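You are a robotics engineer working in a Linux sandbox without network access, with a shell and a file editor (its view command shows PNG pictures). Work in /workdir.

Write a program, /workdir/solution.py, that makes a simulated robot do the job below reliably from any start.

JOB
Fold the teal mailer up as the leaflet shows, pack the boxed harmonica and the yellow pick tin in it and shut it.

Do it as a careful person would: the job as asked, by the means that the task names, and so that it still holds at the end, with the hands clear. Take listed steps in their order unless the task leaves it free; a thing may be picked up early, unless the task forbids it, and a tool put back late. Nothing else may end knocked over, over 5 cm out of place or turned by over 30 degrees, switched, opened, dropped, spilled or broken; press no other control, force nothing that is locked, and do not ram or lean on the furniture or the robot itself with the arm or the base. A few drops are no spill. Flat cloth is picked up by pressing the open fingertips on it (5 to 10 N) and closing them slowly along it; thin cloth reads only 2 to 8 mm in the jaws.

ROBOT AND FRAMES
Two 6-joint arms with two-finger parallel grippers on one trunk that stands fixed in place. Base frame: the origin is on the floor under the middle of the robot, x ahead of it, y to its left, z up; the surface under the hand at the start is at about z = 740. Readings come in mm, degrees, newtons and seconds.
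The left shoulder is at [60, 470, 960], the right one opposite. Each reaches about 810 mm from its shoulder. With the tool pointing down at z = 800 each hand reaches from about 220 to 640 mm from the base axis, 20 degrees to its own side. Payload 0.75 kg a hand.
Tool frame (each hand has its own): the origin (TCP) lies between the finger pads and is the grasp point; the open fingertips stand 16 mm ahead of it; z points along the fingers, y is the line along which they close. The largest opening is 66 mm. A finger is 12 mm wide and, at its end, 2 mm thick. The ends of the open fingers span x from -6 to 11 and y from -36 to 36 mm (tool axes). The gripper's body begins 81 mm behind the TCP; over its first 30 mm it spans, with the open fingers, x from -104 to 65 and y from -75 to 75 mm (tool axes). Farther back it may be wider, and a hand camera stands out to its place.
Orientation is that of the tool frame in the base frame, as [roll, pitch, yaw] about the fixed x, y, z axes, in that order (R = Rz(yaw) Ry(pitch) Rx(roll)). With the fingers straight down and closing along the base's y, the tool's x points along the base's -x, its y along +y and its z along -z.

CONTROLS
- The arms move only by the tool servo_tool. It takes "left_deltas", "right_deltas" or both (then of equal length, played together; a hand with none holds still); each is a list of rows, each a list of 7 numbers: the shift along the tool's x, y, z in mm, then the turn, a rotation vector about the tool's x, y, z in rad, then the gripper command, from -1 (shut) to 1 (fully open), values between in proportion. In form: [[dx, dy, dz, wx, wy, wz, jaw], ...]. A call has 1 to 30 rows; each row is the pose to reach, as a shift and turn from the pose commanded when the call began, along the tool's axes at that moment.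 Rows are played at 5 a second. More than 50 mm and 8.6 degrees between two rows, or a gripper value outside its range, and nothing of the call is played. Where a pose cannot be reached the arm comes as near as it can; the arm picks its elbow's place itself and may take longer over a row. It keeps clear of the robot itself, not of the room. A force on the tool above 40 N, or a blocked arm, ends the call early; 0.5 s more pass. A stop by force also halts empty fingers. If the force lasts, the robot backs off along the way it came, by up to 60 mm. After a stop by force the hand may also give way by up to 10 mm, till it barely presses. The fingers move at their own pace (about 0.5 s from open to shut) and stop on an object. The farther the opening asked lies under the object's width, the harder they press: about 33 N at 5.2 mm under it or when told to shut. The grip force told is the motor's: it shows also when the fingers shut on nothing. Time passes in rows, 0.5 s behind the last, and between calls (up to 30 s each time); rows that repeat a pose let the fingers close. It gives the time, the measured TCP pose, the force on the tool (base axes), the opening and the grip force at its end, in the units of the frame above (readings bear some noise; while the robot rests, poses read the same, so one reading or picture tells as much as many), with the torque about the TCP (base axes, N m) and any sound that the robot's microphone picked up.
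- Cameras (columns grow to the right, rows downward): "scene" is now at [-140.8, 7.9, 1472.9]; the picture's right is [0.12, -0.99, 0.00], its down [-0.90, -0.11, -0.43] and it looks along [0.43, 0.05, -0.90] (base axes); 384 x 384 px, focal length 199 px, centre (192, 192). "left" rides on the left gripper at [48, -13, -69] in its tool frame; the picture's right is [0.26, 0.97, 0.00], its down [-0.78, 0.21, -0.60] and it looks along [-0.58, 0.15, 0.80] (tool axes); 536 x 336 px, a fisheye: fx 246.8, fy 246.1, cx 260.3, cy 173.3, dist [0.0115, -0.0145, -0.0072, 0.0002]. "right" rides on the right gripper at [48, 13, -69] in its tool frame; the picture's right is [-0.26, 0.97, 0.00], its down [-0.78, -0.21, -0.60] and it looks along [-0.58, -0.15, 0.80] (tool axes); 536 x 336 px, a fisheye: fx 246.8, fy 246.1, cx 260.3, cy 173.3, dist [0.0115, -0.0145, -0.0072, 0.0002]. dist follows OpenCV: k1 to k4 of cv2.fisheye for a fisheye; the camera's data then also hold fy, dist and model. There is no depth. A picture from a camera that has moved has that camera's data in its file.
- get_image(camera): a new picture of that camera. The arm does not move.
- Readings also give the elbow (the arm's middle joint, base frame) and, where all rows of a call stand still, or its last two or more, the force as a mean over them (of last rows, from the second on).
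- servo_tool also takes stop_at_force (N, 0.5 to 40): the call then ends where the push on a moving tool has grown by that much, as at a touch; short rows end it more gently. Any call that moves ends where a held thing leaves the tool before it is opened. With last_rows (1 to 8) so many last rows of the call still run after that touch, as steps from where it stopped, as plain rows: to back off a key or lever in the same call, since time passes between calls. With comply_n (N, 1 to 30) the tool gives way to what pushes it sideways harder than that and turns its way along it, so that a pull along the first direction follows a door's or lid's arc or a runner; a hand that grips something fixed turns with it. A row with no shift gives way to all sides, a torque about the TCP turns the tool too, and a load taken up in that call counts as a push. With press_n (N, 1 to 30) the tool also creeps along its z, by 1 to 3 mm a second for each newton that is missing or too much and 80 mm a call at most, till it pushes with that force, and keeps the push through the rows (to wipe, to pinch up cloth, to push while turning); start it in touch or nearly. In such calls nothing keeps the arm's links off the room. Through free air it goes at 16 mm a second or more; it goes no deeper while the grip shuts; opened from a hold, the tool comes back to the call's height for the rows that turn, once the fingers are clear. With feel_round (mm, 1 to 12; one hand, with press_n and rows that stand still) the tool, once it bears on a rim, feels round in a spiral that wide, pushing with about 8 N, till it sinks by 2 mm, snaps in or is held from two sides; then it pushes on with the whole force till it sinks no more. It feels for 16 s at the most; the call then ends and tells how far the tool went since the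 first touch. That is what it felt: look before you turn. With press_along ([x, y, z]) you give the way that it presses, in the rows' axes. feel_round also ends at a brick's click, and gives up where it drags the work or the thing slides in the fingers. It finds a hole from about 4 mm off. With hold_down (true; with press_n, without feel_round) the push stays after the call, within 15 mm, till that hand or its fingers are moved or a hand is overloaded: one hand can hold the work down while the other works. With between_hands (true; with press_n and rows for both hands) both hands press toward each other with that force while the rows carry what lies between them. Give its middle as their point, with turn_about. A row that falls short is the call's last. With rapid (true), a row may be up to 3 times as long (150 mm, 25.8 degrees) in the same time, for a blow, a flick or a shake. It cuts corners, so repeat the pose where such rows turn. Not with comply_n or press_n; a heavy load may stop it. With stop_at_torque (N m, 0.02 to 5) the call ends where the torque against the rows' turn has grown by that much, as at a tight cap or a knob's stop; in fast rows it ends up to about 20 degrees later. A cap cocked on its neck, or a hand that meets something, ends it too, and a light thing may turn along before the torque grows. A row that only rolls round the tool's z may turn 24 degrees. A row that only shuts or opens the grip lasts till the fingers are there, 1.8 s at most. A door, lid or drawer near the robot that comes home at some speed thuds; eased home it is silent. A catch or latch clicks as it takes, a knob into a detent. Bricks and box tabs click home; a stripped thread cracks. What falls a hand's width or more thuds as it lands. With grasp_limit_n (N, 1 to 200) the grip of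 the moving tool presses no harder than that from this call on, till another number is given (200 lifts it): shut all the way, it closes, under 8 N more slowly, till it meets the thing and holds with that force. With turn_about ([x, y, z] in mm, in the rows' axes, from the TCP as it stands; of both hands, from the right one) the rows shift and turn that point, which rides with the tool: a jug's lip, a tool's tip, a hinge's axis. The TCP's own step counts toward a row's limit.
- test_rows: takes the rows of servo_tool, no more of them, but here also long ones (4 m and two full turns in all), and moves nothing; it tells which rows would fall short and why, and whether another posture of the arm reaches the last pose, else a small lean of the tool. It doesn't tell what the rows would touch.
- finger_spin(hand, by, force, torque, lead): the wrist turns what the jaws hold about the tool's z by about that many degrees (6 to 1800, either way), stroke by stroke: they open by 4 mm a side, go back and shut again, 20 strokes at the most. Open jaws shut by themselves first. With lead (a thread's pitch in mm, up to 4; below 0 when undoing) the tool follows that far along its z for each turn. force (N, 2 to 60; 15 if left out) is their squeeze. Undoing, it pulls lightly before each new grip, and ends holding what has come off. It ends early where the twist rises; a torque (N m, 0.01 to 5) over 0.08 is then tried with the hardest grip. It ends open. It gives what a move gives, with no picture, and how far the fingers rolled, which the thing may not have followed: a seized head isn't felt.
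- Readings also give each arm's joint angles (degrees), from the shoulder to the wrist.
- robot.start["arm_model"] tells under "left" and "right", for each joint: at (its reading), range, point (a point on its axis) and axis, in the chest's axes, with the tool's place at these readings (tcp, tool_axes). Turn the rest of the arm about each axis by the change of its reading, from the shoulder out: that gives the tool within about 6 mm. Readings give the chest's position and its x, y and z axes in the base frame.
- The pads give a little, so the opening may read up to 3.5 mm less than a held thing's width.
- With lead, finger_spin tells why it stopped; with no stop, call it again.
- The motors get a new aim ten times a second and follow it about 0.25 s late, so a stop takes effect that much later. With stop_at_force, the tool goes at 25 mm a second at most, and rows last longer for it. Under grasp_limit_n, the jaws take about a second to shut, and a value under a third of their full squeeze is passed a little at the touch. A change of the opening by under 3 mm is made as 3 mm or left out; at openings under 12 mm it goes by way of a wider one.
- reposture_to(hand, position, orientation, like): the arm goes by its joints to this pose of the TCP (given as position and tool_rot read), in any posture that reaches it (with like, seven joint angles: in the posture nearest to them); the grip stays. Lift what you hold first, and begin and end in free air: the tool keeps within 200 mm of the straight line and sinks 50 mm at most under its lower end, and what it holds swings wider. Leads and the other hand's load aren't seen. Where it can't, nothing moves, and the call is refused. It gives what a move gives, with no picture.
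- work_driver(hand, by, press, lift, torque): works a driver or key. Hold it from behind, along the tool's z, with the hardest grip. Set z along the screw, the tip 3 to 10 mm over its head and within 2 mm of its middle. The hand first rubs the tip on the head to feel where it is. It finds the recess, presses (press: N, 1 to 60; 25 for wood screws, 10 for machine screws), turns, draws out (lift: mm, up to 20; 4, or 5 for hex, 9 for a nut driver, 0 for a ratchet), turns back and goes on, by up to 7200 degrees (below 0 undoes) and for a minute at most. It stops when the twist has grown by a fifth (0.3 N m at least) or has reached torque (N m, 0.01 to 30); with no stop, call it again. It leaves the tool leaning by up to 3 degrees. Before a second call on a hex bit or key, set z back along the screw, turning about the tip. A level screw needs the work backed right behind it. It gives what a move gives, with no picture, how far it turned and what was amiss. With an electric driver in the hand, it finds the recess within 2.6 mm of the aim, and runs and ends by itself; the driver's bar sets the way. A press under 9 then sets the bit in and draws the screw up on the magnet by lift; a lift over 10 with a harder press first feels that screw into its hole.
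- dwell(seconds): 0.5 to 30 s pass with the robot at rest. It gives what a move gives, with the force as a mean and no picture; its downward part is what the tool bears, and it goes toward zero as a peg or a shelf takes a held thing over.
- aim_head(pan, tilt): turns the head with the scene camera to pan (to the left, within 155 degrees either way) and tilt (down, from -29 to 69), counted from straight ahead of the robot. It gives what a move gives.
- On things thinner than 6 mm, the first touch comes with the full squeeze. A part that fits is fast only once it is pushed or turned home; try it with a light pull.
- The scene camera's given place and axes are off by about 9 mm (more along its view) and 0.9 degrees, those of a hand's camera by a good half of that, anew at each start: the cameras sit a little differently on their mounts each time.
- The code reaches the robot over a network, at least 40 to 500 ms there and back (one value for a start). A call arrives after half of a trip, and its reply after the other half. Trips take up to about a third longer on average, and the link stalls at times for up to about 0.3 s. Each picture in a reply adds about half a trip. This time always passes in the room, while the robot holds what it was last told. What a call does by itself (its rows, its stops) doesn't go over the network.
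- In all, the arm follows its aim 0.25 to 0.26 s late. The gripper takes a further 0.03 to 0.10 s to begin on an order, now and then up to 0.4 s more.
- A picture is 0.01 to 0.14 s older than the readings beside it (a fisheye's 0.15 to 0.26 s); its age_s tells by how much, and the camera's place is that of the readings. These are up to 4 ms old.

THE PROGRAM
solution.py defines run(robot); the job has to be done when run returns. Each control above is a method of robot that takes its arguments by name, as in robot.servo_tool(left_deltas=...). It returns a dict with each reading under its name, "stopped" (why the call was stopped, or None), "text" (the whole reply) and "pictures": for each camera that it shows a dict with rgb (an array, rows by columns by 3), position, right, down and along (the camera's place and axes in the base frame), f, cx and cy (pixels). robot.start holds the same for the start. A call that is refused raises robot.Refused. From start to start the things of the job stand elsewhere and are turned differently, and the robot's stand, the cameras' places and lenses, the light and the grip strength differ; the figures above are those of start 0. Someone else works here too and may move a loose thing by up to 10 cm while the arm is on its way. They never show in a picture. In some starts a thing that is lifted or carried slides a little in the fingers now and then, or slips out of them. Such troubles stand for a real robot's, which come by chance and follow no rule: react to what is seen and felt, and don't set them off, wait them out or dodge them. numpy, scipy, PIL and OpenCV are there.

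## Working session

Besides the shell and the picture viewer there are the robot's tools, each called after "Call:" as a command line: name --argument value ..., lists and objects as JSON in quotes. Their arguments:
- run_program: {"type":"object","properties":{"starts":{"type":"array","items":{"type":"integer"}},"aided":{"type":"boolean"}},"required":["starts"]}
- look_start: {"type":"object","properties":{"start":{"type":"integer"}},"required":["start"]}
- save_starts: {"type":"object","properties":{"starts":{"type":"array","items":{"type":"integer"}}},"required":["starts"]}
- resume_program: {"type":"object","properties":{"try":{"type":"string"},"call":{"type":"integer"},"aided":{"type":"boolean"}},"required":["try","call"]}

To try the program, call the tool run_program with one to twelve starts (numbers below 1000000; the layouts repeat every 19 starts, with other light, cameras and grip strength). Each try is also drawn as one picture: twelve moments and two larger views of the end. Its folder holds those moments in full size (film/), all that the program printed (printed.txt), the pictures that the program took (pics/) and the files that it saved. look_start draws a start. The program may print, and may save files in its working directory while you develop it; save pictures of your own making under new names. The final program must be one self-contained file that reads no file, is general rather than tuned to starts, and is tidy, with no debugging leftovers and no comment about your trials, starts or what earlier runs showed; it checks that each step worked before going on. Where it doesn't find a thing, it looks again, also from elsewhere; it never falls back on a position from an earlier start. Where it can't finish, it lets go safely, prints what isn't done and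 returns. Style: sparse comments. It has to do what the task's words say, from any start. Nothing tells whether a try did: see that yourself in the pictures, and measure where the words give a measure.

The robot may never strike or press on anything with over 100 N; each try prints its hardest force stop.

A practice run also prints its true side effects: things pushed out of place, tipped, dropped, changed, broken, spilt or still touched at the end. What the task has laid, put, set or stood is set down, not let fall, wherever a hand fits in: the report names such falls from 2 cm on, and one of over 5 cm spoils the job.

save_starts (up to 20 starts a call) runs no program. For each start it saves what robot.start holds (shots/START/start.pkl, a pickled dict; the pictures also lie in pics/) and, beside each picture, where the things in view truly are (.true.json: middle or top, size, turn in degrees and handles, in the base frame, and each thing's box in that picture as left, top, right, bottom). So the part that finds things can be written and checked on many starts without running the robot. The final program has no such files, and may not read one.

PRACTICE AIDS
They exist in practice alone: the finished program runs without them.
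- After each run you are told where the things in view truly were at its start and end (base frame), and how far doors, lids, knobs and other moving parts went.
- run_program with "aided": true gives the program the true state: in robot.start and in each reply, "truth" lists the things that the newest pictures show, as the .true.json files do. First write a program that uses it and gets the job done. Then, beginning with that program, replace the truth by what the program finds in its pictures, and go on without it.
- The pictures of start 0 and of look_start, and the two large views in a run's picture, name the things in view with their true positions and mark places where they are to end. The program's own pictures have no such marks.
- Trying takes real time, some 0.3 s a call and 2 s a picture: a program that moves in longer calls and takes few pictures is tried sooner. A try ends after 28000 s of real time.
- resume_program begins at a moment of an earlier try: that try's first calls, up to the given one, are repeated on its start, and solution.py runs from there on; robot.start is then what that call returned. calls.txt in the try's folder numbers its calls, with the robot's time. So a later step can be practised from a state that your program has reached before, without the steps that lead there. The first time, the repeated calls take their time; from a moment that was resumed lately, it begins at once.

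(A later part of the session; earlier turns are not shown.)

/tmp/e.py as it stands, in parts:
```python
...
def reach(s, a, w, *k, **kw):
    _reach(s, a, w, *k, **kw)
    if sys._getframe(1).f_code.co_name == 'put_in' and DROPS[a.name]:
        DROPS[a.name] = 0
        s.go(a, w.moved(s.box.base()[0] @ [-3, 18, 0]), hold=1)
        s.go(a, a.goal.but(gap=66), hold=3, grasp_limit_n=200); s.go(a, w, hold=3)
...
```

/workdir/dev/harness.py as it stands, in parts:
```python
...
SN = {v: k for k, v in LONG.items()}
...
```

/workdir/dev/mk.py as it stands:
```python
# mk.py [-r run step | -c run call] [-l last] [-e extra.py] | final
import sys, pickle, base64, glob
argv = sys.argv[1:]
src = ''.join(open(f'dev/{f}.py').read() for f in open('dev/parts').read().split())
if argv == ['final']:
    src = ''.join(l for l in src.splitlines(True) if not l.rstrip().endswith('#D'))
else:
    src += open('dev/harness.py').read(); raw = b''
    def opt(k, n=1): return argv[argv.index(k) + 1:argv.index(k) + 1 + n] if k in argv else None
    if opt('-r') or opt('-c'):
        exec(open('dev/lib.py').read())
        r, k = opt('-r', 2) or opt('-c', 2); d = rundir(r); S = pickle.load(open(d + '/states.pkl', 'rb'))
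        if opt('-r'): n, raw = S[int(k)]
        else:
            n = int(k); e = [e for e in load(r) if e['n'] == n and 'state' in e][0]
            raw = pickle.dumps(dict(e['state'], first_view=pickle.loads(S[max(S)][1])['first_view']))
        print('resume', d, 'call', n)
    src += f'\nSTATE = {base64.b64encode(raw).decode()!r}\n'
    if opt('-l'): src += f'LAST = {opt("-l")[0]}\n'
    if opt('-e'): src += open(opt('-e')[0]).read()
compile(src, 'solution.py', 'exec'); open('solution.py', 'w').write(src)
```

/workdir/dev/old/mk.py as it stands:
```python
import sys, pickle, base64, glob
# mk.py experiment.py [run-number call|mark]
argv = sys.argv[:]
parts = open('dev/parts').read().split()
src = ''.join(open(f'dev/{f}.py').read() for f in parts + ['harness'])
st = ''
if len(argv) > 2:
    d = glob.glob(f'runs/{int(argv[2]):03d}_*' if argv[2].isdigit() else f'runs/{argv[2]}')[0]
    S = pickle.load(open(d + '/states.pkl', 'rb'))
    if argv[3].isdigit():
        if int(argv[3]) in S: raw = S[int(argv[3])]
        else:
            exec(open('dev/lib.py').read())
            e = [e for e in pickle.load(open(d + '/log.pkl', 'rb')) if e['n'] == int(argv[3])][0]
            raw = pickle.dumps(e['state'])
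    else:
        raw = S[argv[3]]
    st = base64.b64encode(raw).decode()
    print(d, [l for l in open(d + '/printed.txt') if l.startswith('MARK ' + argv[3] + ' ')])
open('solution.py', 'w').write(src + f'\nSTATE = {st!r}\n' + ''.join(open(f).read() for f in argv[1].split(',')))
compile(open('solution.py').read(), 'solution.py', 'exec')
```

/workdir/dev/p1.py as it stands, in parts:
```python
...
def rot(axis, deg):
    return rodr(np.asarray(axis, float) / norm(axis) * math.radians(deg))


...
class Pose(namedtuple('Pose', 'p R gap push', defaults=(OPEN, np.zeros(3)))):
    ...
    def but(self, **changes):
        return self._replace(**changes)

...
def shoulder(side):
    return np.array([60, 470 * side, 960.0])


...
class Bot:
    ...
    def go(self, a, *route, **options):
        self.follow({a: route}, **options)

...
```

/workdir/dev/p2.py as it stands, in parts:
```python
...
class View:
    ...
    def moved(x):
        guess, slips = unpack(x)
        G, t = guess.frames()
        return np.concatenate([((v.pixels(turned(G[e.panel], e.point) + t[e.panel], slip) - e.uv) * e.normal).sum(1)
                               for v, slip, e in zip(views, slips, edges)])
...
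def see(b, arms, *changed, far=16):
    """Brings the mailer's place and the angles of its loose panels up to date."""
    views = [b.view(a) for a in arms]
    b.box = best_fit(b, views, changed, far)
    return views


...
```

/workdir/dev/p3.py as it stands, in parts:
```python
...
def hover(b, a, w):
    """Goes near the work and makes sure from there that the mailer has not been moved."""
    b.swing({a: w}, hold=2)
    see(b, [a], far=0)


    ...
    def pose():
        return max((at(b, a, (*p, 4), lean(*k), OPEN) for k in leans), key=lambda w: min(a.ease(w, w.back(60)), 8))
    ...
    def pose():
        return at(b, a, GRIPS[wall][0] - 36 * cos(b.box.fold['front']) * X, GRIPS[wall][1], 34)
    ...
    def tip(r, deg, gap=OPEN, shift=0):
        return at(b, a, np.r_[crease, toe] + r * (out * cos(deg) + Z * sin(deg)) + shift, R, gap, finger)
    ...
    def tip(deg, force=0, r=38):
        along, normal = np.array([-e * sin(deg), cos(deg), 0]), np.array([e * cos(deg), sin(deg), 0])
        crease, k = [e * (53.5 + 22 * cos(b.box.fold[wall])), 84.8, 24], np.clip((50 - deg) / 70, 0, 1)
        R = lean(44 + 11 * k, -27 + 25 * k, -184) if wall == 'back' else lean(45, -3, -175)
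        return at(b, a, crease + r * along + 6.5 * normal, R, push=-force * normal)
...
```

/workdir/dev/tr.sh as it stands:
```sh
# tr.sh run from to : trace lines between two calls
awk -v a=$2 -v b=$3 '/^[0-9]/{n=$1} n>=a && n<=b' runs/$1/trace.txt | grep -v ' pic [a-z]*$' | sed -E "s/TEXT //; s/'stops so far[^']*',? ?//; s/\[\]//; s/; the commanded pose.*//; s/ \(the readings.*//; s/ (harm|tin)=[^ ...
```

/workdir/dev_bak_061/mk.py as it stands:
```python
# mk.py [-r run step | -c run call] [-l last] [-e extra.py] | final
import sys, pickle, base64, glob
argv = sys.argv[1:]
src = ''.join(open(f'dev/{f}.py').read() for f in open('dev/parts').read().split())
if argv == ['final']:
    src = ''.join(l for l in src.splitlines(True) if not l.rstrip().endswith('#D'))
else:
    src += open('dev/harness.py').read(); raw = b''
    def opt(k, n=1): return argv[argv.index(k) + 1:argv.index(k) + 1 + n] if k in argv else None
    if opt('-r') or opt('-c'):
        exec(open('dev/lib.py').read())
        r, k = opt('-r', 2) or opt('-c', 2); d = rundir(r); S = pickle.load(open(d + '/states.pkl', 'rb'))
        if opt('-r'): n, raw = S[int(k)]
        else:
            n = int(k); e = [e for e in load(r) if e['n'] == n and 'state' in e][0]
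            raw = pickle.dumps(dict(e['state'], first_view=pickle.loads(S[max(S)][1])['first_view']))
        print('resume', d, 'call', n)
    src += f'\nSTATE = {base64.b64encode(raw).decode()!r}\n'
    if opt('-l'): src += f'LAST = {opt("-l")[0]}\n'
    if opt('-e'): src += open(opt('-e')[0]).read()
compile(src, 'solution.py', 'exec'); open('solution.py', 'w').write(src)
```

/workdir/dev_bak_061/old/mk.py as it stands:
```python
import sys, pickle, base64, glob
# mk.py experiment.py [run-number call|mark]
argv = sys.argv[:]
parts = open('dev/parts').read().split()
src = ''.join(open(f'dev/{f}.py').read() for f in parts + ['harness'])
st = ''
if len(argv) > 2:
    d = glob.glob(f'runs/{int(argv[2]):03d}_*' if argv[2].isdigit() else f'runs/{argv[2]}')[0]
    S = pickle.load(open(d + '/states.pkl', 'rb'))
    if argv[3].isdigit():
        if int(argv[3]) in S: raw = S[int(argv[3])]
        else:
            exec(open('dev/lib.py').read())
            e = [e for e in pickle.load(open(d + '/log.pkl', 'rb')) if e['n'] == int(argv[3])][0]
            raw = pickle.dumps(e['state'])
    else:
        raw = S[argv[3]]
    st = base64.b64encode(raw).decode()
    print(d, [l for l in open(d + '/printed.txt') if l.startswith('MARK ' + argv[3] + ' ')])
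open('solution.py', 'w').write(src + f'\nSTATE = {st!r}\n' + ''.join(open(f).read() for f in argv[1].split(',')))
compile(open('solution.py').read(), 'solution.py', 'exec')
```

```bash
cd /workdir && cat dev/harness.py && cat dev/lib.py && python3 dev/mk.py -l 2
```

```text
import base64, copy, pickle, sys, types, io, time, traceback
np.set_printoptions(suppress=True, linewidth=220, precision=1)
LOG, TRACE, STATES, SHOWN = [], [], {}, {}
SHORT = {'front wall': 'F', 'back wall': 'B', 'lid': 'lid', 'tuck flap': 'tuck'}
LONG = {'F': 'front', 'B': 'back', 'lid': 'lid', 'tuck': 'tuck'}
for _s in SIDE:
    for _n, _m, _k in (('front ear', 'front ear', 'fe'), ('back ear', 'back ear', 'be'), ('outer wall', 'outer', 'o'), ('wall top', 'top', 't'), ('inner wall', 'inner', 'i'), ('lid wing', 'wing', 'w')):
        SHORT[f'{_s} {_n}'] = _s[0].upper() + _k; LONG[_s[0].upper() + _k] = f'{_s} {_m}'
SN = {v: k for k, v in LONG.items()}
def truth(r):
    T = {}
    for t in r.get('truth') or []:
        n = t['name'].replace('teal mailer ', '')
        if n in SHORT: T[SHORT[n]] = t['now']
        elif n == 'teal mailer': T['box'] = (*t['centre'][:2], t['yaw'] + 90, t['centre'][2] - 741, t['tilt'])
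        elif n == 'shirt basket': T['BASKET'] = (*t['centre'][:2], t['yaw'])
        elif n[:6] in ('boxed ', 'yellow'): T['harm' if n[0] == 'b' else 'tin'] = (*t['centre'], t['yaw'], t.get('tilt', 0))
    return T
def fmt(v, sep=','): return sep.join(str(int(x)) for x in np.round(np.atleast_1d(v)))
def note(*a): TRACE.append('   # ' + ' '.join(map(str, a)))
def seen(b, box, views, names, far, found, sought, denied):
    T = getattr(b, 'T', {})
    note('see', len(views), f'far{far} {found:.0f}/{sought:.0f}-{denied}', fmt(box.at), 'jump', fmt(box.at - b.box.at), ('err ' + fmt(box.at - T['box'][:3])) if 'box' in T else '',
         *[f'{"*" * (k in names)}{SN[k]}={box.fold[k]:.0f}' + (f'({T[SN[k]]:.0f})' if SN[k] in T else '') for k in b.loose if k in names or abs(box.fold[k] - T.get(SN[k], box.fold[k])) > 3])
    LOG.append(dict(n=b.n, name='see', prior=copy.deepcopy(b.box), box=copy.deepcopy(box), loose=dict(b.loose), names=list(names), first=not (LOG[-1]['name'] == 'see'), far=far, found=found, sought=sought, T=dict(T),
                    views=[(v.pic, v.c, v.R) for v in views] if LOG[-1]['name'] != 'see' else None, hands=[a.pose() for a in b.arms]))
def state(b): return {k: v for k, v in b.__dict__.items() if k != 'robot'}
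_plain_call = Bot.call
def _call(s, name, **kw):
    s.n = getattr(s, 'n', 0) + 1
    s.flush()
    r = _plain_call(s, name, **kw)
    f = sys._getframe(1)
    while f.f_code.co_name in ('play', 'swing', 'follow', 'go', 'reach', 'picture', 'view', 'both', '<listcomp>', 'look_from', 'see', 'inspect'): f = f.f_back
    s.T = {**getattr(s, 'T', {}), **truth(r)}
    LOG.append(dict(n=s.n, name=name, kw=kw, r=r, state=copy.deepcopy({k: v for k, v in state(s).items() if k != 'first_view'})))
    T = {k: v for k, v in s.T.items() if np.abs(np.subtract(v, SHOWN.get(k, 0))).max() > .9}
    SHOWN.update(T)
    line = f'{s.n} {f.f_code.co_name}:{f.f_lineno}'
    if name == 'get_image': line += ' pic ' + kw['camera']
    else:
        for a in s.arms:
            if a.name + '_deltas' in kw:
                a.read(r); G, t = s.box.base() if s.box else (np.eye(3), 0 * Z)
                line += f' {a.name[0]}{len(kw[a.name + "_deltas"])}:{fmt((a.pose().p - t) @ G)}' + (f' e{fmt(a.error() @ G)}' if len(kw[a.name + '_deltas']) < 30 else '') + f' w{a.width:.1f}'
    extra = [l for l in r['text'].split('\n') if not l.startswith(('time_s', 'left_', 'right_', 'chest', 'head', 'left joints', 'right joints', 'taken'))]
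    TRACE.append(line + ''.join(f' {k}={fmt(v, "/")}' for k, v in sorted(T.items())) + (f' TEXT {extra}' if extra else ''))
    return r
def _flush(s):
    if TRACE and __name__ != '__main__': open('trace.txt', 'a').write('\n'.join(TRACE) + '\n'); TRACE.clear()
Bot.call, Bot.flush = _call, _flush
_m = types.ModuleType('devmod'); sys.modules['devmod'] = _m
for _n in ('Arm', 'Box', 'Pose', 'View', 'Thing'): globals()[_n].__module__ = 'devmod'; setattr(_m, _n, globals()[_n])
def resume(robot):
    b = Bot.__new__(Bot)
    b.__dict__.update(pickle.loads(base64.b64decode(STATE)))
    b.robot = robot
    if b.first_view: v = b.first_view; b.first_view = View(v.pic, v.c, v.R); b.first_view.known = v.known
    if 'left_position' in robot.start:
        for a in b.arms: a.read(robot.start)
    return b
_plain_retreat = retreat
def retreat(b):
    note('TROUBLE', sys.exc_info()[1]); print(' at call', b.n); _plain_retreat(b)
LAST = 99
def main(b):
    steps = plan(b)
    for b.step in range(getattr(b, 'step', 0), min(len(steps), LAST + 1)):
        STATES[b.step] = getattr(b, 'n', 0), pickle.dumps(state(b))
        TRACE.append(f'== {b.step} {steps[b.step][0]} (after call {STATES[b.step][0]})')
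        if not attempt(b, *steps[b.step]): print('GAVE UP', b.step); return
    print('END')
def run(robot):
    b = resume(robot) if STATE else Bot(robot)
    try: main(b)
    except Exception: print(traceback.format_exc()[-700:])
    finally:
        b.flush(); pickle.dump(LOG, open('log.pkl', 'wb')); pickle.dump(STATES, open('states.pkl', 'wb'))
import glob
exec(compile(''.join(open(f'dev/{f}.py').read() for f in open('dev/parts').read().split() + ['harness']), 'src', 'exec'))
def rundir(r): return sorted(glob.glob(f'runs/{int(r):03d}_*' if str(r).isdigit() else f'runs/{r}*'))[0]
def load(r): return pickle.load(open(rundir(r) + '/log.pkl', 'rb'))
def sees(r): return [e for e in load(r) if e['name'] == 'see' and e['first']]
def views_of(e): return [View(*v, e['hands']) for v in e['views']]
def overlay(v, box, tag=''):
    im = v.pic['rgb'][..., ::-1].copy(); im[v.known < .5] = im[v.known < .5] * .6 + [40, 0, 40]
    e = v.expect(*box.frames()); off, found, known = v.match(e, 3)
    for p, f, kn, o in zip(e.uv, found, known, e.outline): cv2.circle(im, tuple(np.round(p).astype(int).tolist()), 1, ((0, 255, 0) if o else (0, 255, 255)) if f else ((0, 0, 255) if o else (255, 0, 255)) if kn else (200, 200, 200), -1)
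    cv2.putText(im, tag, (5, 15), 0, .5, (255, 255, 255)); return im
def sheet(ims, out='v/a.png', cols=2):
    while len(ims) % cols: ims.append(0 * ims[0])
    cv2.imwrite(out, np.vstack([np.hstack(ims[i:i + cols]) for i in range(0, len(ims), cols)]))
exec(open('dev/geo.py').read())
```

Call:
run_program --starts '[45,39,38]' --aided true

```text
start 45: the program ran to its end; ended at 987 s after 470 calls; force stops 0; side effects: none; picture: runs/068_start45/film.png
truly, at the start (base frame, mm): teal mailer middle [336.0, -39.0, 741.0], turned -121.0 degrees; boxed harmonica middle [434.0, 366.0, 750.0], turned 48.0 degrees; teal mailer inside top [340.0, -41.0, 743.0], turned -121.0 degrees; yellow pick tin middle [335.0, -280.0, 748.0], turned -90.0 degrees; teal mailer left front ear middle [322.0, 96.0, 741.0], turned to -0.0 degrees (shut 90.0, open 0.0); teal mailer right back ear middle [351.0, -175.0, 741.0], turned to 0.0 degrees (shut 90.0, open 0.0); teal mailer right outer wall middle [275.0, -141.0, 741.0], turned to -0.0 degrees (shut 90.0, open 0.0); teal mailer right wall top middle [257.0, -170.0, 741.0], turned to 0.0 degrees (shut 90.0, open 0.0); teal mailer left outer wall middle [398.0, 63.0, 741.0], turned to -0.0 degrees (shut 90.0, open 0.0); teal mailer left wall top middle [415.0, 92.0, 741.0], turned to 0.0 degrees (shut 90.0, open 0.0); teal mailer left inner wall middle [433.0, 120.0, 741.0], turned to 0.0 degrees (shut 90.0, open 0.0); teal mailer back wall middle [408.0, -83.0, 741.0], turned to -0.0 degrees (shut 90.0, open 0.0); teal mailer right inner wall middle [240.0, -198.0, 741.0], turned to 0.0 degrees (shut 90.0, open 0.0); teal mailer right lid wing middle [428.0, -210.0, 741.0], turned to 0.0 degrees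 (shut 90.0, open 0.0); teal mailer right front ear middle [210.0, -89.0, 741.0], turned to -0.0 degrees (shut 90.0, open 0.0); teal mailer front wall middle [265.0, 4.0, 741.0], turned to 0.0 degrees (shut 90.0, open 0.0)
truly, at the end (base frame, mm): teal mailer middle [348.0, 24.0, 742.0], turned -138.0 degrees; boxed harmonica middle [434.0, 366.0, 750.0], turned 48.0 degrees; teal mailer inside top [351.0, 21.0, 743.0], turned -138.0 degrees; yellow pick tin middle [335.0, -280.0, 748.0], turned -90.0 degrees; teal mailer left front ear middle [385.0, 142.0, 770.0], turned to -17.4 degrees (shut 90.0, open 0.0); teal mailer right lid wing middle [387.0, -166.0, 742.0], turned to 0.0 degrees (shut 90.0, open 0.0); teal mailer right back ear middle [323.0, -110.0, 742.0], turned to -0.0 degrees (shut 90.0, open 0.0); teal mailer front wall middle [311.0, 64.0, 772.0], turned to 87.0 degrees (shut 90.0, open 0.0); teal mailer left inner wall middle [486.0, 149.0, 742.0], turned to -0.0 degrees (shut 90.0, open 0.0); teal mailer left wall top middle [461.0, 127.0, 742.0], turned to -0.0 degrees (shut 90.0, open 0.0); teal mailer left outer wall middle [436.0, 104.0, 742.0], turned to 0.0 degrees (shut 90.0, open 0.0); teal mailer right inner wall middle [210.0, -102.0, 742.0], turned to 0.0 degrees (shut 90.0, open 0.0); teal mailer tuck flap middle [513.0, -158.0, 741.0], turned to 0.0 degrees (shut 90.0, open 0.0); teal mailer right wall top middle [235.0, -79.0, 742.0], turned to 0.0 degrees (shut 90.0, open 0.0); teal mailer lid middle [460.0, -99.0, 742.0], turned to -0.0 degrees (shut 90.0, open 0.0); orange t-shirt middle [556.0, -435.0, 776.0], its own corners (two of the hem, then the upper outer ends) [[560.0, -514.0, 745.0], [552.0, -442.0, 745.0], [654.0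, -386.0, 745.0], [479.0, -490.0, 745.0]], the middle of its top edge [578.0, -351.0, 749.0], 20% lying open
truly, parts that move: teal mailer left front ear turns from 90 (shut) to 0 (open) degrees: -0 at the start, -37.7 to -0 on the way, -17.4 at the end; teal mailer right back ear turns from 90 (shut) to 0 (open) degrees: 0 at the start, 0 to 0.1 on the way, -0 at the end; teal mailer right outer wall turns from 90 (shut) to 0 (open) degrees: -0 at the start, -0 to 0.1 on the way, 0 at the end; teal mailer right wall top turns from 90 (shut) to 0 (open) degrees: 0 at the start, 0 to 0 on the way, 0 at the end; teal mailer left outer wall turns from 90 (shut) to 0 (open) degrees: -0 at the start, -0 to 0.1 on the way, 0 at the end; teal mailer left wall top turns from 90 (shut) to 0 (open) degrees: 0 at the start, 0 to 0 on the way, -0 at the end; teal mailer left inner wall turns from 90 (shut) to 0 (open) degrees: 0 at the start, 0 to 0 on the way, -0 at the end; teal mailer back wall turns from 90 (shut) to 0 (open) degrees: -0 at the start, -0 to -0 on the way, 0 at the end
Trying to raise the back wall: the right back ear panel does not come off the table
 at call 125
Trying to raise the back wall: the right back ear panel does not come off the table
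 at call 185
Trying to raise the back wall: the right back ear panel does not come off the table
 at call 245
Trying to raise the back wall: the right back ear panel does not come off the table
 at call 306
Trying to raise the back wall: the right back ear panel does not come off the table
 at call 367
Trying to raise the back wall: the right back ear panel does not come off the table
 at call 459
GAVE UP 2

start 39: the program ran to its end; ended at 300 s after 137 calls; force stops 0; side effects: none; picture: runs/068_start39/film.png
truly, at the start (base frame, mm): teal mailer middle [297.0, -37.0, 741.0], turned -82.0 degrees; boxed harmonica middle [413.0, 382.0, 750.0], turned 81.0 degrees; teal mailer inside top [301.0, -36.0, 743.0], turned -82.0 degrees; yellow pick tin middle [335.0, -280.0, 748.0], turned -90.0 degrees; teal mailer left inner wall middle [271.0, 148.0, 741.0], turned to 0.0 degrees (shut 90.0, open 0.0); teal mailer left wall top middle [276.0, 115.0, 741.0], turned to 0.0 degrees (shut 90.0, open 0.0); teal mailer left back ear middle [364.0, 82.0, 741.0], turned to 0.0 degrees (shut 90.0, open 0.0); teal mailer left outer wall middle [280.0, 81.0, 741.0], turned to -0.0 degrees (shut 90.0, open 0.0); teal mailer left lid wing middle [448.0, 86.0, 741.0], turned to 0.0 degrees (shut 90.0, open 0.0); teal mailer right front ear middle [231.0, -156.0, 741.0], turned to -0.0 degrees (shut 90.0, open 0.0); teal mailer right outer wall middle [314.0, -154.0, 741.0], turned to -0.0 degrees (shut 90.0, open 0.0); teal mailer left front ear middle [200.0, 59.0, 741.0], turned to -0.0 degrees (shut 90.0, open 0.0); teal mailer front wall middle [215.0, -49.0, 741.0], turned to 0.0 degrees (shut 90.0, open 0.0); teal mailer right wall top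 middle [319.0, -188.0, 741.0], turned to 0.0 degrees (shut 90.0, open 0.0); teal mailer back wall middle [381.0, -25.0, 741.0], turned to -0.0 degrees (shut 90.0, open 0.0); teal mailer right inner wall middle [324.0, -221.0, 741.0], turned to 0.0 degrees (shut 90.0, open 0.0)
truly, at the end (base frame, mm): teal mailer middle [399.0, -11.0, 741.0], turned -81.0 degrees; boxed harmonica middle [413.0, 382.0, 750.0], turned 81.0 degrees; teal mailer inside top [403.0, -10.0, 743.0], turned -81.0 degrees; yellow pick tin middle [335.0, -280.0, 748.0], turned -90.0 degrees; teal mailer left lid wing middle [447.0, 97.0, 854.0], turned to 0.0 degrees (shut 90.0, open 0.0); teal mailer right front ear middle [355.0, -127.0, 770.0], turned to -15.1 degrees (shut 90.0, open 0.0); teal mailer left inner wall middle [371.0, 173.0, 743.0], turned to -0.0 degrees (shut 90.0, open 0.0); teal mailer right lid wing middle [478.0, -99.0, 854.0], turned to 0.0 degrees (shut 90.0, open 0.0); teal mailer right inner wall middle [428.0, -195.0, 742.0], turned to 0.0 degrees (shut 90.0, open 0.0); teal mailer left wall top middle [376.0, 140.0, 742.0], turned to 1.0 degrees (shut 90.0, open 0.0); teal mailer right wall top middle [423.0, -162.0, 742.0], turned to 0.0 degrees (shut 90.0, open 0.0); teal mailer left front ear middle [322.0, 86.0, 770.0], turned to -15.1 degrees (shut 90.0, open 0.0); teal mailer left back ear middle [438.0, 105.0, 771.0], turned to 0.6 degrees (shut 90.0, open 0.0); teal mailer right outer wall middle [418.0, -129.0, 742.0], turned to 0.0 degrees (shut 90.0, open 0.0); teal mailer left outer wall middle [381.0, 107.0, 742.0], turned to 0.5 degrees (shut 90.0, open 0.0); teal mailer right back ear middle [476.0, -108.0, 770.0], turned to -10.2 degrees (shut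 90.0, open 0.0)
truly, parts that move: teal mailer left inner wall turns from 90 (shut) to 0 (open) degrees: 0 at the start, 0 to 0 on the way, -0 at the end; teal mailer left wall top turns from 90 (shut) to 0 (open) degrees: 0 at the start, 0 to 1.1 on the way, 1 at the end; teal mailer left back ear turns from 90 (shut) to 0 (open) degrees: 0 at the start, -33.2 to 51.2 on the way, 0.6 at the end; teal mailer left outer wall turns from 90 (shut) to 0 (open) degrees: -0 at the start, -0 to 2.8 on the way, 0.5 at the end; teal mailer left lid wing turns from 90 (shut) to 0 (open) degrees: 0 at the start, 0 to 0.1 on the way, 0 at the end; teal mailer right front ear turns from 90 (shut) to 0 (open) degrees: -0 at the start, -32.8 to -0 on the way, -15.1 at the end; teal mailer right outer wall turns from 90 (shut) to 0 (open) degrees: -0 at the start, -0 to 0.1 on the way, 0 at the end; teal mailer left front ear turns from 90 (shut) to 0 (open) degrees: -0 at the start, -32.8 to -0 on the way, -15.1 at the end
END

start 38: the program ran to its end; ended at 378 s after 152 calls; force stops 0; side effects: none; picture: runs/068_start38/film.png
truly, at the start (base frame, mm): teal mailer middle [289.0, 1.0, 741.0], turned -73.0 degrees; boxed harmonica middle [397.0, 306.0, 750.0], turned -37.0 degrees; teal mailer inside top [293.0, 2.0, 743.0], turned -73.0 degrees; yellow pick tin middle [335.0, -280.0, 748.0], turned -90.0 degrees; teal mailer right front ear middle [241.0, -127.0, 741.0], turned to -0.0 degrees (shut 90.0, open 0.0); teal mailer left outer wall middle [254.0, 114.0, 741.0], turned to -0.0 degrees (shut 90.0, open 0.0); teal mailer right outer wall middle [323.0, -113.0, 741.0], turned to -0.0 degrees (shut 90.0, open 0.0); teal mailer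 left wall top middle [244.0, 147.0, 741.0], turned to 0.0 degrees (shut 90.0, open 0.0); teal mailer right wall top middle [333.0, -146.0, 741.0], turned to 0.0 degrees (shut 90.0, open 0.0); teal mailer left back ear middle [336.0, 128.0, 741.0], turned to 0.0 degrees (shut 90.0, open 0.0); teal mailer right inner wall middle [343.0, -178.0, 741.0], turned to 0.0 degrees (shut 90.0, open 0.0); teal mailer left inner wall middle [235.0, 179.0, 741.0], turned to 0.0 degrees (shut 90.0, open 0.0); teal mailer left front ear middle [178.0, 80.0, 741.0], turned to -0.0 degrees (shut 90.0, open 0.0); teal mailer front wall middle [209.0, -24.0, 741.0], turned to 0.0 degrees (shut 90.0, open 0.0); teal mailer back wall middle [369.0, 25.0, 741.0], turned to -0.0 degrees (shut 90.0, open 0.0); teal mailer right back ear middle [399.0, -79.0, 741.0], turned to 0.0 degrees (shut 90.0, open 0.0)
truly, at the end (base frame, mm): teal mailer middle [390.0, -4.0, 741.0], turned -86.0 degrees; boxed harmonica middle [452.0, 318.0, 750.0], turned -36.0 degrees; teal mailer inside top [394.0, -4.0, 743.0], turned -86.0 degrees; yellow pick tin middle [335.0, -280.0, 748.0], turned -90.0 degrees; teal mailer left lid wing middle [446.0, 100.0, 854.0], turned to 0.0 degrees (shut 90.0, open 0.0); teal mailer right lid wing middle [461.0, -98.0, 854.0], turned to 0.0 degrees (shut 90.0, open 0.0); teal mailer left inner wall middle [375.0, 182.0, 743.0], turned to 0.8 degrees (shut 90.0, open 0.0); teal mailer right inner wall middle [404.0, -190.0, 742.0], turned to -0.1 degrees (shut 90.0, open 0.0); teal mailer right front ear middle [338.0, -116.0, 770.0], turned to -10.3 degrees (shut 90.0, open 0.0); teal mailer left wall top middle [378.0, 148.0, 742.0], turned to 1.1 degrees (shut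 90.0, open 0.0); teal mailer right wall top middle [401.0, -156.0, 742.0], turned to 0.0 degrees (shut 90.0, open 0.0); teal mailer left front ear middle [321.0, 99.0, 770.0], turned to -10.3 degrees (shut 90.0, open 0.0); teal mailer left back ear middle [436.0, 108.0, 771.0], turned to 3.6 degrees (shut 90.0, open 0.0); teal mailer right outer wall middle [399.0, -123.0, 742.0], turned to 0.1 degrees (shut 90.0, open 0.0); teal mailer left outer wall middle [380.0, 115.0, 742.0], turned to 0.4 degrees (shut 90.0, open 0.0); teal mailer right back ear middle [458.0, -107.0, 770.0], turned to -9.2 degrees (shut 90.0, open 0.0)
truly, parts that move: teal mailer right front ear turns from 90 (shut) to 0 (open) degrees: -0 at the start, -24.1 to -0 on the way, -10.3 at the end; teal mailer left outer wall turns from 90 (shut) to 0 (open) degrees: -0 at the start, -0 to 2.8 on the way, 0.4 at the end; teal mailer right outer wall turns from 90 (shut) to 0 (open) degrees: -0 at the start, -0 to 0.1 on the way, 0.1 at the end; teal mailer left wall top turns from 90 (shut) to 0 (open) degrees: 0 at the start, 0 to 1.9 on the way, 1.1 at the end; teal mailer right wall top turns from 90 (shut) to 0 (open) degrees: 0 at the start, 0 to 0 on the way, 0 at the end; teal mailer left back ear turns from 90 (shut) to 0 (open) degrees: 0 at the start, -31.3 to 50.3 on the way, 3.6 at the end; teal mailer right inner wall turns from 90 (shut) to 0 (open) degrees: 0 at the start, -0.1 to 0 on the way, -0.1 at the end; teal mailer left inner wall turns from 90 (shut) to 0 (open) degrees: 0 at the start, 0 to 0.8 on the way, 0.8 at the end
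END
```

```bash
cd /workdir; grep -E '==|TROUBLE|pry|see' runs/068_start45/trace.txt | grep -v ' pic [a-z]*$' | sed -E "s/TEXT //; s/'stops so far[^']*',? ?//; s/\[\]//; s/; the commanded pose.*//; s/ \(the readings.*//" | cut -c1-170 | head -120
```

```text
== 0 find the mailer (after call 0)
== 1 raise the front wall (after call 32)
   # see 2 far16 172/203-30 335,-38,-31 jump 0,0,0 err -1,1,0
   # see 2 far48 172/203-30 335,-38,-31 jump 0,0,0 err -1,1,0
   # see 2 far48 172/203-30 335,-38,-31 jump 0,0,0 err -1,1,0 *F=1(0) *Lfe=0(-0) *Rfe=-9(-0)
   # see 2 far125 172/203-30 335,-38,-31 jump 0,0,0 err -1,1,0
   # see 2 far125 172/203-30 335,-38,-31 jump 0,0,0 err -1,1,0 *F=1(0) *Lfe=0(-0) *Rfe=-9(-0)
   # see 2 far16 548/551-0 346,12,-47 jump -10,-16,3 err -1,1,0
   # see 1 far0 113/124-10 345,10,-46 jump -1,-1,0 err -2,-1,1
   # see 1 far0 95/95-0 346,10,-46 jump 1,0,0 err -1,-1,1
65 pry:1077 l3:-88,30,14 e1,0,-1 w66.0
66 pry:1078 l3:-88,30,12 e0,0,2 w66.0
67 pry:1081 l10:-76,32,13 e4,2,2 w66.0 box=351/6/-47/0/0
68 pry:1083 l22:-69,33,42 e3,3,1 w66.0 F=28 box=352/6/-47/0/0
69 pry:1084 l8:-94,29,55 e2,-1,-1 w66.0 F=8
   # see 1 far8 97/97-0 350,4,-47 jump 5,-6,-1 err -2,-2,0 *F=7(8)
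   # see 2 far16 525/550-4 351,7,-47 jump 0,3,0 err -1,1,0 *F=87(88)
== 2 raise the back wall (after call 82)
   # see 1 far0 146/157-7 350,8,-47 jump 0,1,0 err -2,2,0
   # see 1 far0 136/147-6 351,4,-47 jump 1,-5,0 err -2,1,1
90 pry:1077 r3:85,-116,29 e-1,0,-1 w65.9
91 pry:1078 r3:87,-116,25 e1,-1,0 w65.5
92 pry:1081 r10:90,-93,34 e4,13,9 w65.9
93 pry:1083 r22:90,-85,61 e4,15,13 w65.9
94 pry:1084 r8:86,-121,71 e0,2,1 w65.9
   # see 1 far8 137/146-7 351,4,-47 jump 0,0,0 err -2,1,1 Rfe=-14(-18) *Rbe=-0(-0)
96 pry:1077 r3:86,-115,29 e0,1,0 w65.9
97 pry:1078 r3:85,-116,25 e-1,-2,0 w65.7
98 pry:1081 r10:89,-93,34 e3,14,9 w65.9
99 pry:1083 r22:89,-85,61 e3,15,13 w65.9
100 pry:1084 r8:85,-122,70 e-1,1,0 w65.9
   # see 1 far8 138/142-5 351,3,-47 jump 0,0,0 err -2,0,1 Rfe=-13(-18) *Rbe=1(-0)
102 pry:1077 r3:85,-116,29 e-1,-1,-1 w65.9
103 pry:1078 r3:85,-117,25 e-1,-2,0 w65.6
104 pry:1081 r10:90,-93,34 e4,13,9 w65.9
105 pry:1083 r22:89,-85,62 e3,15,13 w65.9
106 pry:1084 r8:85,-121,71 e-1,1,1 w65.9
   # see 1 far8 138/148-9 352,4,-47 jump 0,0,0 err -1,1,1 Rfe=-13(-18) *Rbe=-1(-0)
108 pry:1077 r3:86,-115,30 e0,0,0 w65.9
109 pry:1078 r3:85,-116,25 e-1,-2,0 w65.6
110 pry:1081 r10:89,-93,34 e3,13,10 w65.9
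111 pry:1083 r22:89,-85,61 e3,15,13 w65.9
112 pry:1084 r8:86,-121,71 e0,1,1 w65.9
   # see 1 far8 136/145-7 351,3,-47 jump 0,0,0 err -2,0,1 Rfe=-13(-18) *Rbe=-0(-0)
114 pry:1077 r3:86,-116,29 e0,0,-1 w65.9
115 pry:1078 r3:86,-116,25 e0,-1,0 w65.7
116 pry:1081 r10:89,-93,34 e3,13,10 w65.9
117 pry:1083 r22:89,-86,61 e3,15,13 w65.9
118 pry:1084 r8:85,-121,71 e-1,2,1 w65.9
   # see 1 far8 135/145-5 351,3,-47 jump 0,0,0 err -2,0,1 Rfe=-12(-18) *Rbe=1(-0)
120 pry:1077 r3:86,-116,29 e0,0,-1 w65.9
121 pry:1078 r3:86,-116,24 e0,-2,0 w65.7
122 pry:1081 r10:90,-93,34 e4,14,9 w65.9
123 pry:1083 r22:89,-85,61 e3,15,13 w65.9
124 pry:1084 r8:85,-121,70 e-1,1,0 w65.9
   # see 1 far8 133/144-6 351,3,-47 jump 0,0,0 err -2,0,1 Rfe=-11(-18) *Rbe=1(-0)
   # TROUBLE the right back ear panel does not come off the table
   # see 2 far16 528/556-4 353,3,-47 jump 2,0,0 err 0,1,1 *F=86(87) *Lfe=-21(-18) *Rfe=-18(-18) *B=0(-0) *Rbe=0(0) *Lbe=0(0)
   # see 1 far0 159/166-3 352,4,-47 jump -1,1,0 err -1,2,1 Lfe=-21(-18)
   # see 1 far0 124/132-8 352,3,-48 jump 0,-1,0 err -1,1,0
150 pry:1077 r3:85,-115,29 e-1,0,-1 w65.9
151 pry:1078 r3:85,-116,25 e-1,-1,0 w65.5
152 pry:1081 r10:89,-94,33 e3,12,8 w65.9 box=354/4/-48/0/0
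153 pry:1083 r22:89,-85,60 e3,15,12 w65.9
154 pry:1084 r8:86,-122,70 e0,1,0 w65.9
   # see 1 far8 125/130-2 352,4,-47 jump 1,1,0 err -2,0,1 *Rbe=1(-0)
156 pry:1077 r3:86,-116,29 e0,0,-1 w65.9
157 pry:1078 r3:86,-117,25 e0,-2,0 w65.6
158 pry:1081 r10:89,-93,34 e3,14,9 w65.9
159 pry:1083 r22:89,-85,61 e3,15,12 w65.9
160 pry:1084 r8:86,-121,71 e0,1,1 w65.9
   # see 1 far8 122/129-1 352,4,-47 jump 0,0,0 err -2,0,1 Rfe=-14(-18) *Rbe=2(0)
162 pry:1077 r3:86,-116,30 e0,0,0 w65.9
163 pry:1078 r3:85,-116,25 e-1,-1,0 w66.0
164 pry:1081 r10:89,-93,34 e3,13,10 w65.9
165 pry:1083 r22:89,-85,60 e3,15,12 w65.9
166 pry:1084 r8:86,-121,70 e0,1,1 w65.9
   # see 1 far8 123/129-7 353,4,-47 jump 0,1,0 err -1,0,1 Rfe=-13(-18) *Rbe=1(0)
168 pry:1077 r3:86,-115,29 e0,0,-1 w65.9
169 pry:1078 r3:86,-116,25 e0,-1,0 w65.7
170 pry:1081 r10:89,-105,27 e3,2,3 w66.0 box=355/5/-47/0/0
171 pry:1083 r22:88,-85,61 e2,15,13 w65.9
172 pry:1084 r8:86,-122,70 e0,0,0 w65.9
   # see 1 far8 122/130-7 354,6,-47 jump 1,1,0 err -1,1,0 Lfe=-21(-18) Rfe=-13(-18) *Rbe=-0(0)
174 pry:1077 r3:85,-116,29 e-1,0,-1 w65.9
175 pry:1078 r3:85,-116,25 e-1,-1,0 w65.6
176 pry:1081 r10:90,-93,33 e4,14,9 w65.9
177 pry:1083 r22:89,-86,61 e3,15,13 w65.9
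178 pry:1084 r8:86,-121,70 e0,1,0 w65.9
   # see 1 far8 118/126-8 354,5,-47 jump 0,0,0 err -1,0,0 Rfe=-12(-18) *Rbe=0(0)
180 pry:1077 r3:85,-115,29 e-1,1,-1 w65.9
181 pry:1078 r3:86,-115,25 e0,-1,0 w65.5
182 pry:1081 r10:88,-105,27 e2,2,3 w66.0 box=356/7/-47/0/0
183 pry:1083 r22:90,-86,61 e4,14,13 w65.9
184 pry:1084 r8:86,-122,70 e0,0,0 w65.9
   # see 1 far8 115/124-7 354,7,-47 jump 1,2,0 err -2,0,0 Rfe=-10(-18) *Rbe=-0(0)
   # TROUBLE the right back ear panel does not come off the table
   # see 2 far16 532/558-5 356,7,-47 jump 1,0,0 err 0,0,0 *F=86(87) *Lfe=-20(-18) *Rfe=-18(-18) *B=0(0) *Rbe=0(0) *Lbe=1(0)
   # see 1 far0 158/167-4 355,8,-47 jump 0,1,0 err -1,1,0
   # see 1 far0 117/126-8 354,4,-47 jump -1,-4,0 err -2,1,0
210 pry:1077 r3:86,-115,30 e0,0,1 w65.9
211 pry:1078 r3:86,-115,25 e0,-1,0 w65.6
212 pry:1081 r10:89,-93,33 e3,13,9 w65.9
213 pry:1083 r22:89,-85,60 e3,15,12 w65.9
214 pry:1084 r8:86,-121,70 e0,1,0 w65.9
   # see 1 far8 117/127-8 354,4,-47 jump 0,0,0 err -2,1,0 *Rbe=-0(0)
216 pry:1077 r3:85,-114,29 e-1,1,-1 w65.9
217 pry:1078 r3:85,-115,25 e-1,0,0 w65.6
218 pry:1081 r10:89,-96,32 e3,11,8 w65.9 box=356/4/-47/0/0
219 pry:1083 r22:88,-85,60 e2,15,12 w65.9
220 pry:1084 r8:86,-121,70 e0,1,0 w65.9
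   # see 1 far8 120/129-8 355,4,-47 jump 1,1,0 err -1,0,0 Lfe=-21(-18) *Rbe=-1(0)
222 pry:1077 r3:85,-115,30 e-1,1,1 w65.9
223 pry:1078 r3:85,-115,25 e-1,-1,0 w65.6
224 pry:1081 r10:89,-93,33 e3,14,8 w65.9
225 pry:1083 r22:89,-86,60 e3,15,12 w65.9
226 pry:1084 r8:85,-121,71 e-1,1,1 w65.9
   # see 1 far8 117/127-8 355,5,-47 jump 0,0,0 err -1,1,0 Rfe=-14(-18) *Rbe=-0(0)
228 pry:1077 r3:85,-115,29 e-1,1,0 w65.9
229 pry:1078 r3:85,-115,25 e-1,-1,0 w65.7
```

```bash
cd /workdir && for s in 39 38; do echo START $s; grep -E '==|TROUBLE|pry|see' runs/068_start$s/trace.txt | grep -v ' pic [a-z]*$' | sed -E "s/TEXT //; s/'stops so far[^']*',? ?//; s/\[\]//; s/; the commanded pose.*//; s/ \(the readings.*//" | cut -c1-150 | sed -n '/== 2/,$p' | head -50; done
```

```text
START 39
== 2 raise the back wall (after call 91)
   # see 1 far0 165/171-1 360,-13,45 jump -1,-1,0 err 1,1,1
   # see 1 far0 134/137-2 361,-10,45 jump 2,2,0 err 2,3,1
102 pry:1077 l3:85,116,29 e-1,0,0 w66.0
103 pry:1078 l3:85,115,26 e-1,1,1 w65.7
104 pry:1081 l10:90,105,28 e4,-1,3 w66.0 box=360/-14/44/0/0
105 pry:1083 l22:90,85,61 e4,-16,12 w66.0 box=361/-15/44/0/0
106 pry:1084 l8:85,121,70 e-1,-1,0 w66.0
   # see 1 far8 133/135-0 363,-12,45 jump 1,-2,0 err 2,3,1 Lfe=-12(-15) *Lbe=2(-0)
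108 pry:1077 l3:86,115,29 e0,-1,-1 w66.0
109 pry:1078 l3:86,115,26 e0,0,1 w65.7
110 pry:1081 l10:90,105,28 e4,-1,3 w66.0 box=361/-15/44/1/0
111 pry:1083 l22:91,85,61 e5,-15,13 w66.0 box=362/-16/44/0/0
112 pry:1084 l8:85,121,70 e-1,-1,0 w66.0
   # see 1 far8 129/131-0 364,-13,44 jump 1,-1,0 err 2,3,0 Lfe=-10(-15) *Lbe=2(-0)
114 pry:1077 l3:85,116,29 e-1,0,-1 w66.0
115 pry:1078 l3:85,116,26 e-1,1,1 w65.7
116 pry:1081 l10:90,107,26 e4,0,1 w66.0 box=362/-16/43/0/0
117 pry:1083 l22:92,87,66 e6,-13,17 w66.0 Lbe=51 box=363/-17/43/0/0
118 pry:1084 l8:85,122,69 e-1,-1,0 w66.0 Lbe=23
   # see 1 far8 133/136-0 366,-14,44 jump 2,-1,-1 err 3,3,1 Lfe=-8(-15) *Lbe=23(23)
   # see 2 far16 540/564-5 401,-10,9 jump 16,-10,9 err 2,1,0 Rfe=-10(-15) *B=85(85) *Lbe=0(1)
START 38
== 2 raise the back wall (after call 106)
   # see 1 far0 162/169-1 350,-15,46 jump 0,-1,0 err 1,-3,0
   # see 1 far0 121/123-0 351,-13,46 jump 1,2,0 err 3,-1,0
116 pry:1077 l3:86,117,29 e0,2,-1 w65.7
117 pry:1078 l3:86,117,25 e0,3,1 w65.2
118 pry:1081 l10:94,94,35 e8,-12,10 w65.7 box=349/-13/46/0/0
119 pry:1083 l22:92,86,62 e6,-14,13 w65.7
120 pry:1084 l8:86,120,70 e0,-2,1 w65.7
   # see 1 far8 120/123-1 351,-15,46 jump 0,-1,0 err 2,-2,0 Lfe=-7(-10) *Lbe=1(0)
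122 pry:1077 l3:87,117,28 e1,1,-2 w65.7
124 pry:1078 l3:84,115,26 e-2,0,1 w65.5
125 pry:1081 l10:89,105,26 e3,-1,1 w66.1 box=349/-14/45/0/0
126 pry:1083 l22:91,85,61 e5,-15,13 w65.7 Lbe=2 box=351/-15/44/0/0
127 pry:1084 l8:85,121,71 e-1,-2,2 w65.7
   # see 1 far8 124/124-0 353,-16,44 jump 2,-1,-1 err 2,-1,0 Lfe=-5(-10) *Lbe=3(2)
129 pry:1077 l3:87,116,31 e1,0,2 w65.7
130 pry:1078 l3:87,117,26 e1,2,1 w65.5
131 pry:1081 l10:91,106,26 e5,-1,1 w66.1 Lbe=1 box=352/-16/44/0/0
132 pry:1083 l22:92,87,64 e6,-13,16 w65.9 Lbe=50 box=353/-17/43/0/0
133 pry:1084 l8:86,121,70 e0,-1,0 w65.7 Lbe=22
   # see 1 far8 117/120-1 355,-18,43 jump 2,-2,-1 err 2,-1,0 Lfe=-3(-10) *Lbe=23(22)
   # see 2 far16 506/551-3 391,-7,4 jump 6,-7,4 err 1,-3,0 *B=85(84) *Lbe=4(4)
```

```bash
cd /workdir && cp -r dev dev_bak_067 && grep -n "^CARD" dev/p2.py && cat > dev/x_sweep.py <<'EOF'

def pry(b, a, name, tip, r, enough):
    inward = tip(r - 1, 0).p - tip(r, 0).p
    hover(b, a, tip(r + 14, 0).moved(45 * Z))
    for F in (2.5, 4):
        b.reach(a, tip(r - 6, 0).moved(7 * Z))
        b.go(a, tip(r - 6, 0).but(push=-F * Z), step=3, hold=1)
        out = []
        for k in range(-5, 9):
            b.go(a, tip(r + k, 0).but(push=-F * Z))
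            d = a.pose().p - tip(r, 0).p
            out.append(f'{-d @ inward:.1f}/{d[2]:.2f}')
        print(F, *out)
        b.go(a, tip(r + 10, 0).moved(10 * Z))
    raise KeyError
EOF
python3 dev/mk.py -r 068_start45 2 -l 2 -e dev/x_sweep.py
```

```text
5:CARD = 1.5
resume runs/068_start45 call 82
```

Call:
resume_program --try "068_start45" --call 82 --aided true

```text
start 45: the program ran to its end; ended at 232 s after 44 calls; force stops 0; side effects: fan box is still touched; picture: runs/069_start45/film.png
truly, at the start (base frame, mm): teal mailer middle [336.0, -39.0, 741.0], turned -121.0 degrees; boxed harmonica middle [434.0, 366.0, 750.0], turned 48.0 degrees; teal mailer inside top [340.0, -41.0, 743.0], turned -121.0 degrees; yellow pick tin middle [335.0, -280.0, 748.0], turned -90.0 degrees; teal mailer left front ear middle [322.0, 96.0, 741.0], turned to -0.0 degrees (shut 90.0, open 0.0); teal mailer right back ear middle [351.0, -175.0, 741.0], turned to 0.0 degrees (shut 90.0, open 0.0); teal mailer right outer wall middle [275.0, -141.0, 741.0], turned to -0.0 degrees (shut 90.0, open 0.0); teal mailer right wall top middle [257.0, -170.0, 741.0], turned to 0.0 degrees (shut 90.0, open 0.0); teal mailer left outer wall middle [398.0, 63.0, 741.0], turned to -0.0 degrees (shut 90.0, open 0.0); teal mailer left wall top middle [415.0, 92.0, 741.0], turned to 0.0 degrees (shut 90.0, open 0.0); teal mailer left inner wall middle [433.0, 120.0, 741.0], turned to 0.0 degrees (shut 90.0, open 0.0); teal mailer back wall middle [408.0, -83.0, 741.0], turned to -0.0 degrees (shut 90.0, open 0.0); teal mailer right inner wall middle [240.0, -198.0, 741.0], turned to 0.0 degrees (shut 90.0, open 0.0); teal mailer right lid wing middle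 [428.0, -210.0, 741.0], turned to 0.0 degrees (shut 90.0, open 0.0); teal mailer right front ear middle [210.0, -89.0, 741.0], turned to -0.0 degrees (shut 90.0, open 0.0); teal mailer front wall middle [265.0, 4.0, 741.0], turned to 0.0 degrees (shut 90.0, open 0.0)
truly, at the end (base frame, mm): teal mailer middle [354.0, 3.0, 741.0], turned -138.0 degrees; boxed harmonica middle [434.0, 366.0, 750.0], turned 48.0 degrees; teal mailer inside top [357.0, 0.0, 743.0], turned -138.0 degrees; yellow pick tin middle [335.0, -280.0, 748.0], turned -90.0 degrees; teal mailer right back ear middle [329.0, -131.0, 741.0], turned to -0.0 degrees (shut 90.0, open 0.0); teal mailer left back ear middle [490.0, 15.0, 742.0], turned to 0.1 degrees (shut 90.0, open 0.0); teal mailer back wall middle [411.0, -59.0, 741.0], turned to 0.0 degrees (shut 90.0, open 0.0); teal mailer left outer wall middle [442.0, 83.0, 742.0], turned to 0.0 degrees (shut 90.0, open 0.0); teal mailer right lid wing middle [392.0, -187.0, 742.0], turned to 0.0 degrees (shut 90.0, open 0.0); teal mailer right outer wall middle [266.0, -76.0, 742.0], turned to -0.0 degrees (shut 90.0, open 0.0); teal mailer right wall top middle [241.0, -99.0, 742.0], turned to -0.0 degrees (shut 90.0, open 0.0); teal mailer left lid wing middle [540.0, -54.0, 742.0], turned to 0.0 degrees (shut 90.0, open 0.0); teal mailer left wall top middle [467.0, 106.0, 742.0], turned to 0.0 degrees (shut 90.0, open 0.0); teal mailer right inner wall middle [216.0, -121.0, 742.0], turned to 0.0 degrees (shut 90.0, open 0.0); teal mailer lid middle [466.0, -120.0, 741.0], turned to -0.0 degrees (shut 90.0, open 0.0); teal mailer front wall middle [317.0, 44.0, 772.0], turned to 87.4 degrees (shut 90.0, open 0.0)
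truly, parts that move: teal mailer left front ear turns from 90 (shut) to 0 (open) degrees: -0 at the start, -37.7 to -0 on the way, -17.6 at the end; teal mailer right back ear turns from 90 (shut) to 0 (open) degrees: 0 at the start, -0.1 to 0.1 on the way, -0 at the end; teal mailer right outer wall turns from 90 (shut) to 0 (open) degrees: -0 at the start, -0 to 0.1 on the way, -0 at the end; teal mailer right wall top turns from 90 (shut) to 0 (open) degrees: 0 at the start, 0 to 0 on the way, -0 at the end; teal mailer left outer wall turns from 90 (shut) to 0 (open) degrees: -0 at the start, -0 to 0.1 on the way, 0 at the end; teal mailer left wall top turns from 90 (shut) to 0 (open) degrees: 0 at the start, 0 to 0 on the way, 0 at the end; teal mailer left inner wall turns from 90 (shut) to 0 (open) degrees: 0 at the start, 0 to 0 on the way, 0 at the end; teal mailer back wall turns from 90 (shut) to 0 (open) degrees: -0 at the start, -0 to -0 on the way, 0 at the end
2.5 -7.0/2.91 -6.8/2.99 -5.3/3.01 -4.4/3.01 -3.9/2.93 -2.5/3.03 0.5/2.07 1.0/1.57 2.5/0.99 3.7/0.50 4.3/0.03 4.9/-0.08 7.4/0.07 8.1/0.09
4 -5.9/2.58 -5.4/2.67 -5.2/2.61 -5.1/2.63 -3.7/2.84 -2.9/2.95 1.1/1.38 2.3/0.58 3.6/-0.09 4.2/-0.07 4.7/-0.06 5.5/-0.14 6.6/0.08 8.0/-0.19
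Traceback (most recent call last):
  File "solution.py", line 1725, in run
    try: main(b)
         ~~~~^^^
  File "solution.py", line 1721, in main
    if not attempt(b, *steps[b.step]): print('GAVE UP', b.step); return
           ~~~~~~~^^^^^^^^^^^^^^^^^^^
  File "solution.py", line 1634, in attempt
    step(b, *arguments)
    ~~~~^^^^^^^^^^^^^^^
  File "solution.py", line 1148, in raise_back
    pry(b, a, ear, tip, 49, 12)
    ~~~^^^^^^^^^^^^^^^^^^^^^^^^
  File "solution.py", line 1746, in pry
    raise KeyError
KeyError
```

```bash
cd /workdir && cat > dev/x_pry.py <<'EOF'

def pry(b, a, name, tip, r, enough):
    inward, reach = tip(r - 1, 0).p - tip(r, 0).p, tip(r, 0).p - shoulder(a.side)
    askew = math.degrees(math.atan2(np.cross(inward, reach)[2], inward @ reach))
    push = 14 * rot(Z, np.clip(.65 * askew, -20, 20)) @ inward
    along = np.cross(Z, inward) * a.side
    hover(b, a, tip(r + 14, 0).moved(45 * Z))
    def tell(tag):
        d = a.pose().p - tip(r, 0).p
        out.append(f'{tag}{-d @ inward:.1f}/{d[2]:.1f}' + (f'/{d @ along:.0f}[{b.T.get(SN[name], 0):.0f}]' if tag else ''))
    for _ in range(4):
        if b.box.fold[name] > enough:
            return
        out = []
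        b.reach(a, tip(r + 10, 0).moved(5 * Z))
        b.go(a, tip(r + 10, 0).but(push=-4 * Z), step=3, hold=1); tell('floor ')
        floor = a.pose().p[2]
        b.go(a, tip(r + 8, 0).moved(7 * Z), tip(r - 4, 0).moved(7 * Z), step=6)
        for k in np.arange(-4, 10, 1.):
            b.go(a, tip(r + k, 0).but(push=-4 * Z), step=4); tell('')
            if a.pose().p[2] < floor + .45: break
        off = a.pose().p - tip(r, 0).p
        off -= along * (off @ along)
        b.go(a, tip(r - 3, 0, shift=off).but(push=6.5 * inward - 4 * Z), step=1.5); tell('A ')
        b.go(a, tip(r - 3, 0, shift=off).but(push=push - 3 * Z), step=3); tell('B ')
        b.go(a, *[tip(r - 3, deg, shift=off).but(push=push) for deg in (0, 0, 0, 1, 2, 3)]); tell('C ')
        b.go(a, *[tip(r - 3, deg, shift=off).but(push=push) for deg in (*range(4, 9), *range(10, 31, 2))]); tell('D ')
        b.go(a, tip(r, 30), tip(r + 14, 30), tip(r + 14, 0).moved(45 * Z), hold=2); tell('E ')
        print(name[:6], *out)
        see(b, [a], name, far=8)
    if b.box.fold[name] > enough: return
    raise KeyError
EOF
python3 dev/mk.py -l 2 -e dev/x_pry.py
```

```text
(no output)
```

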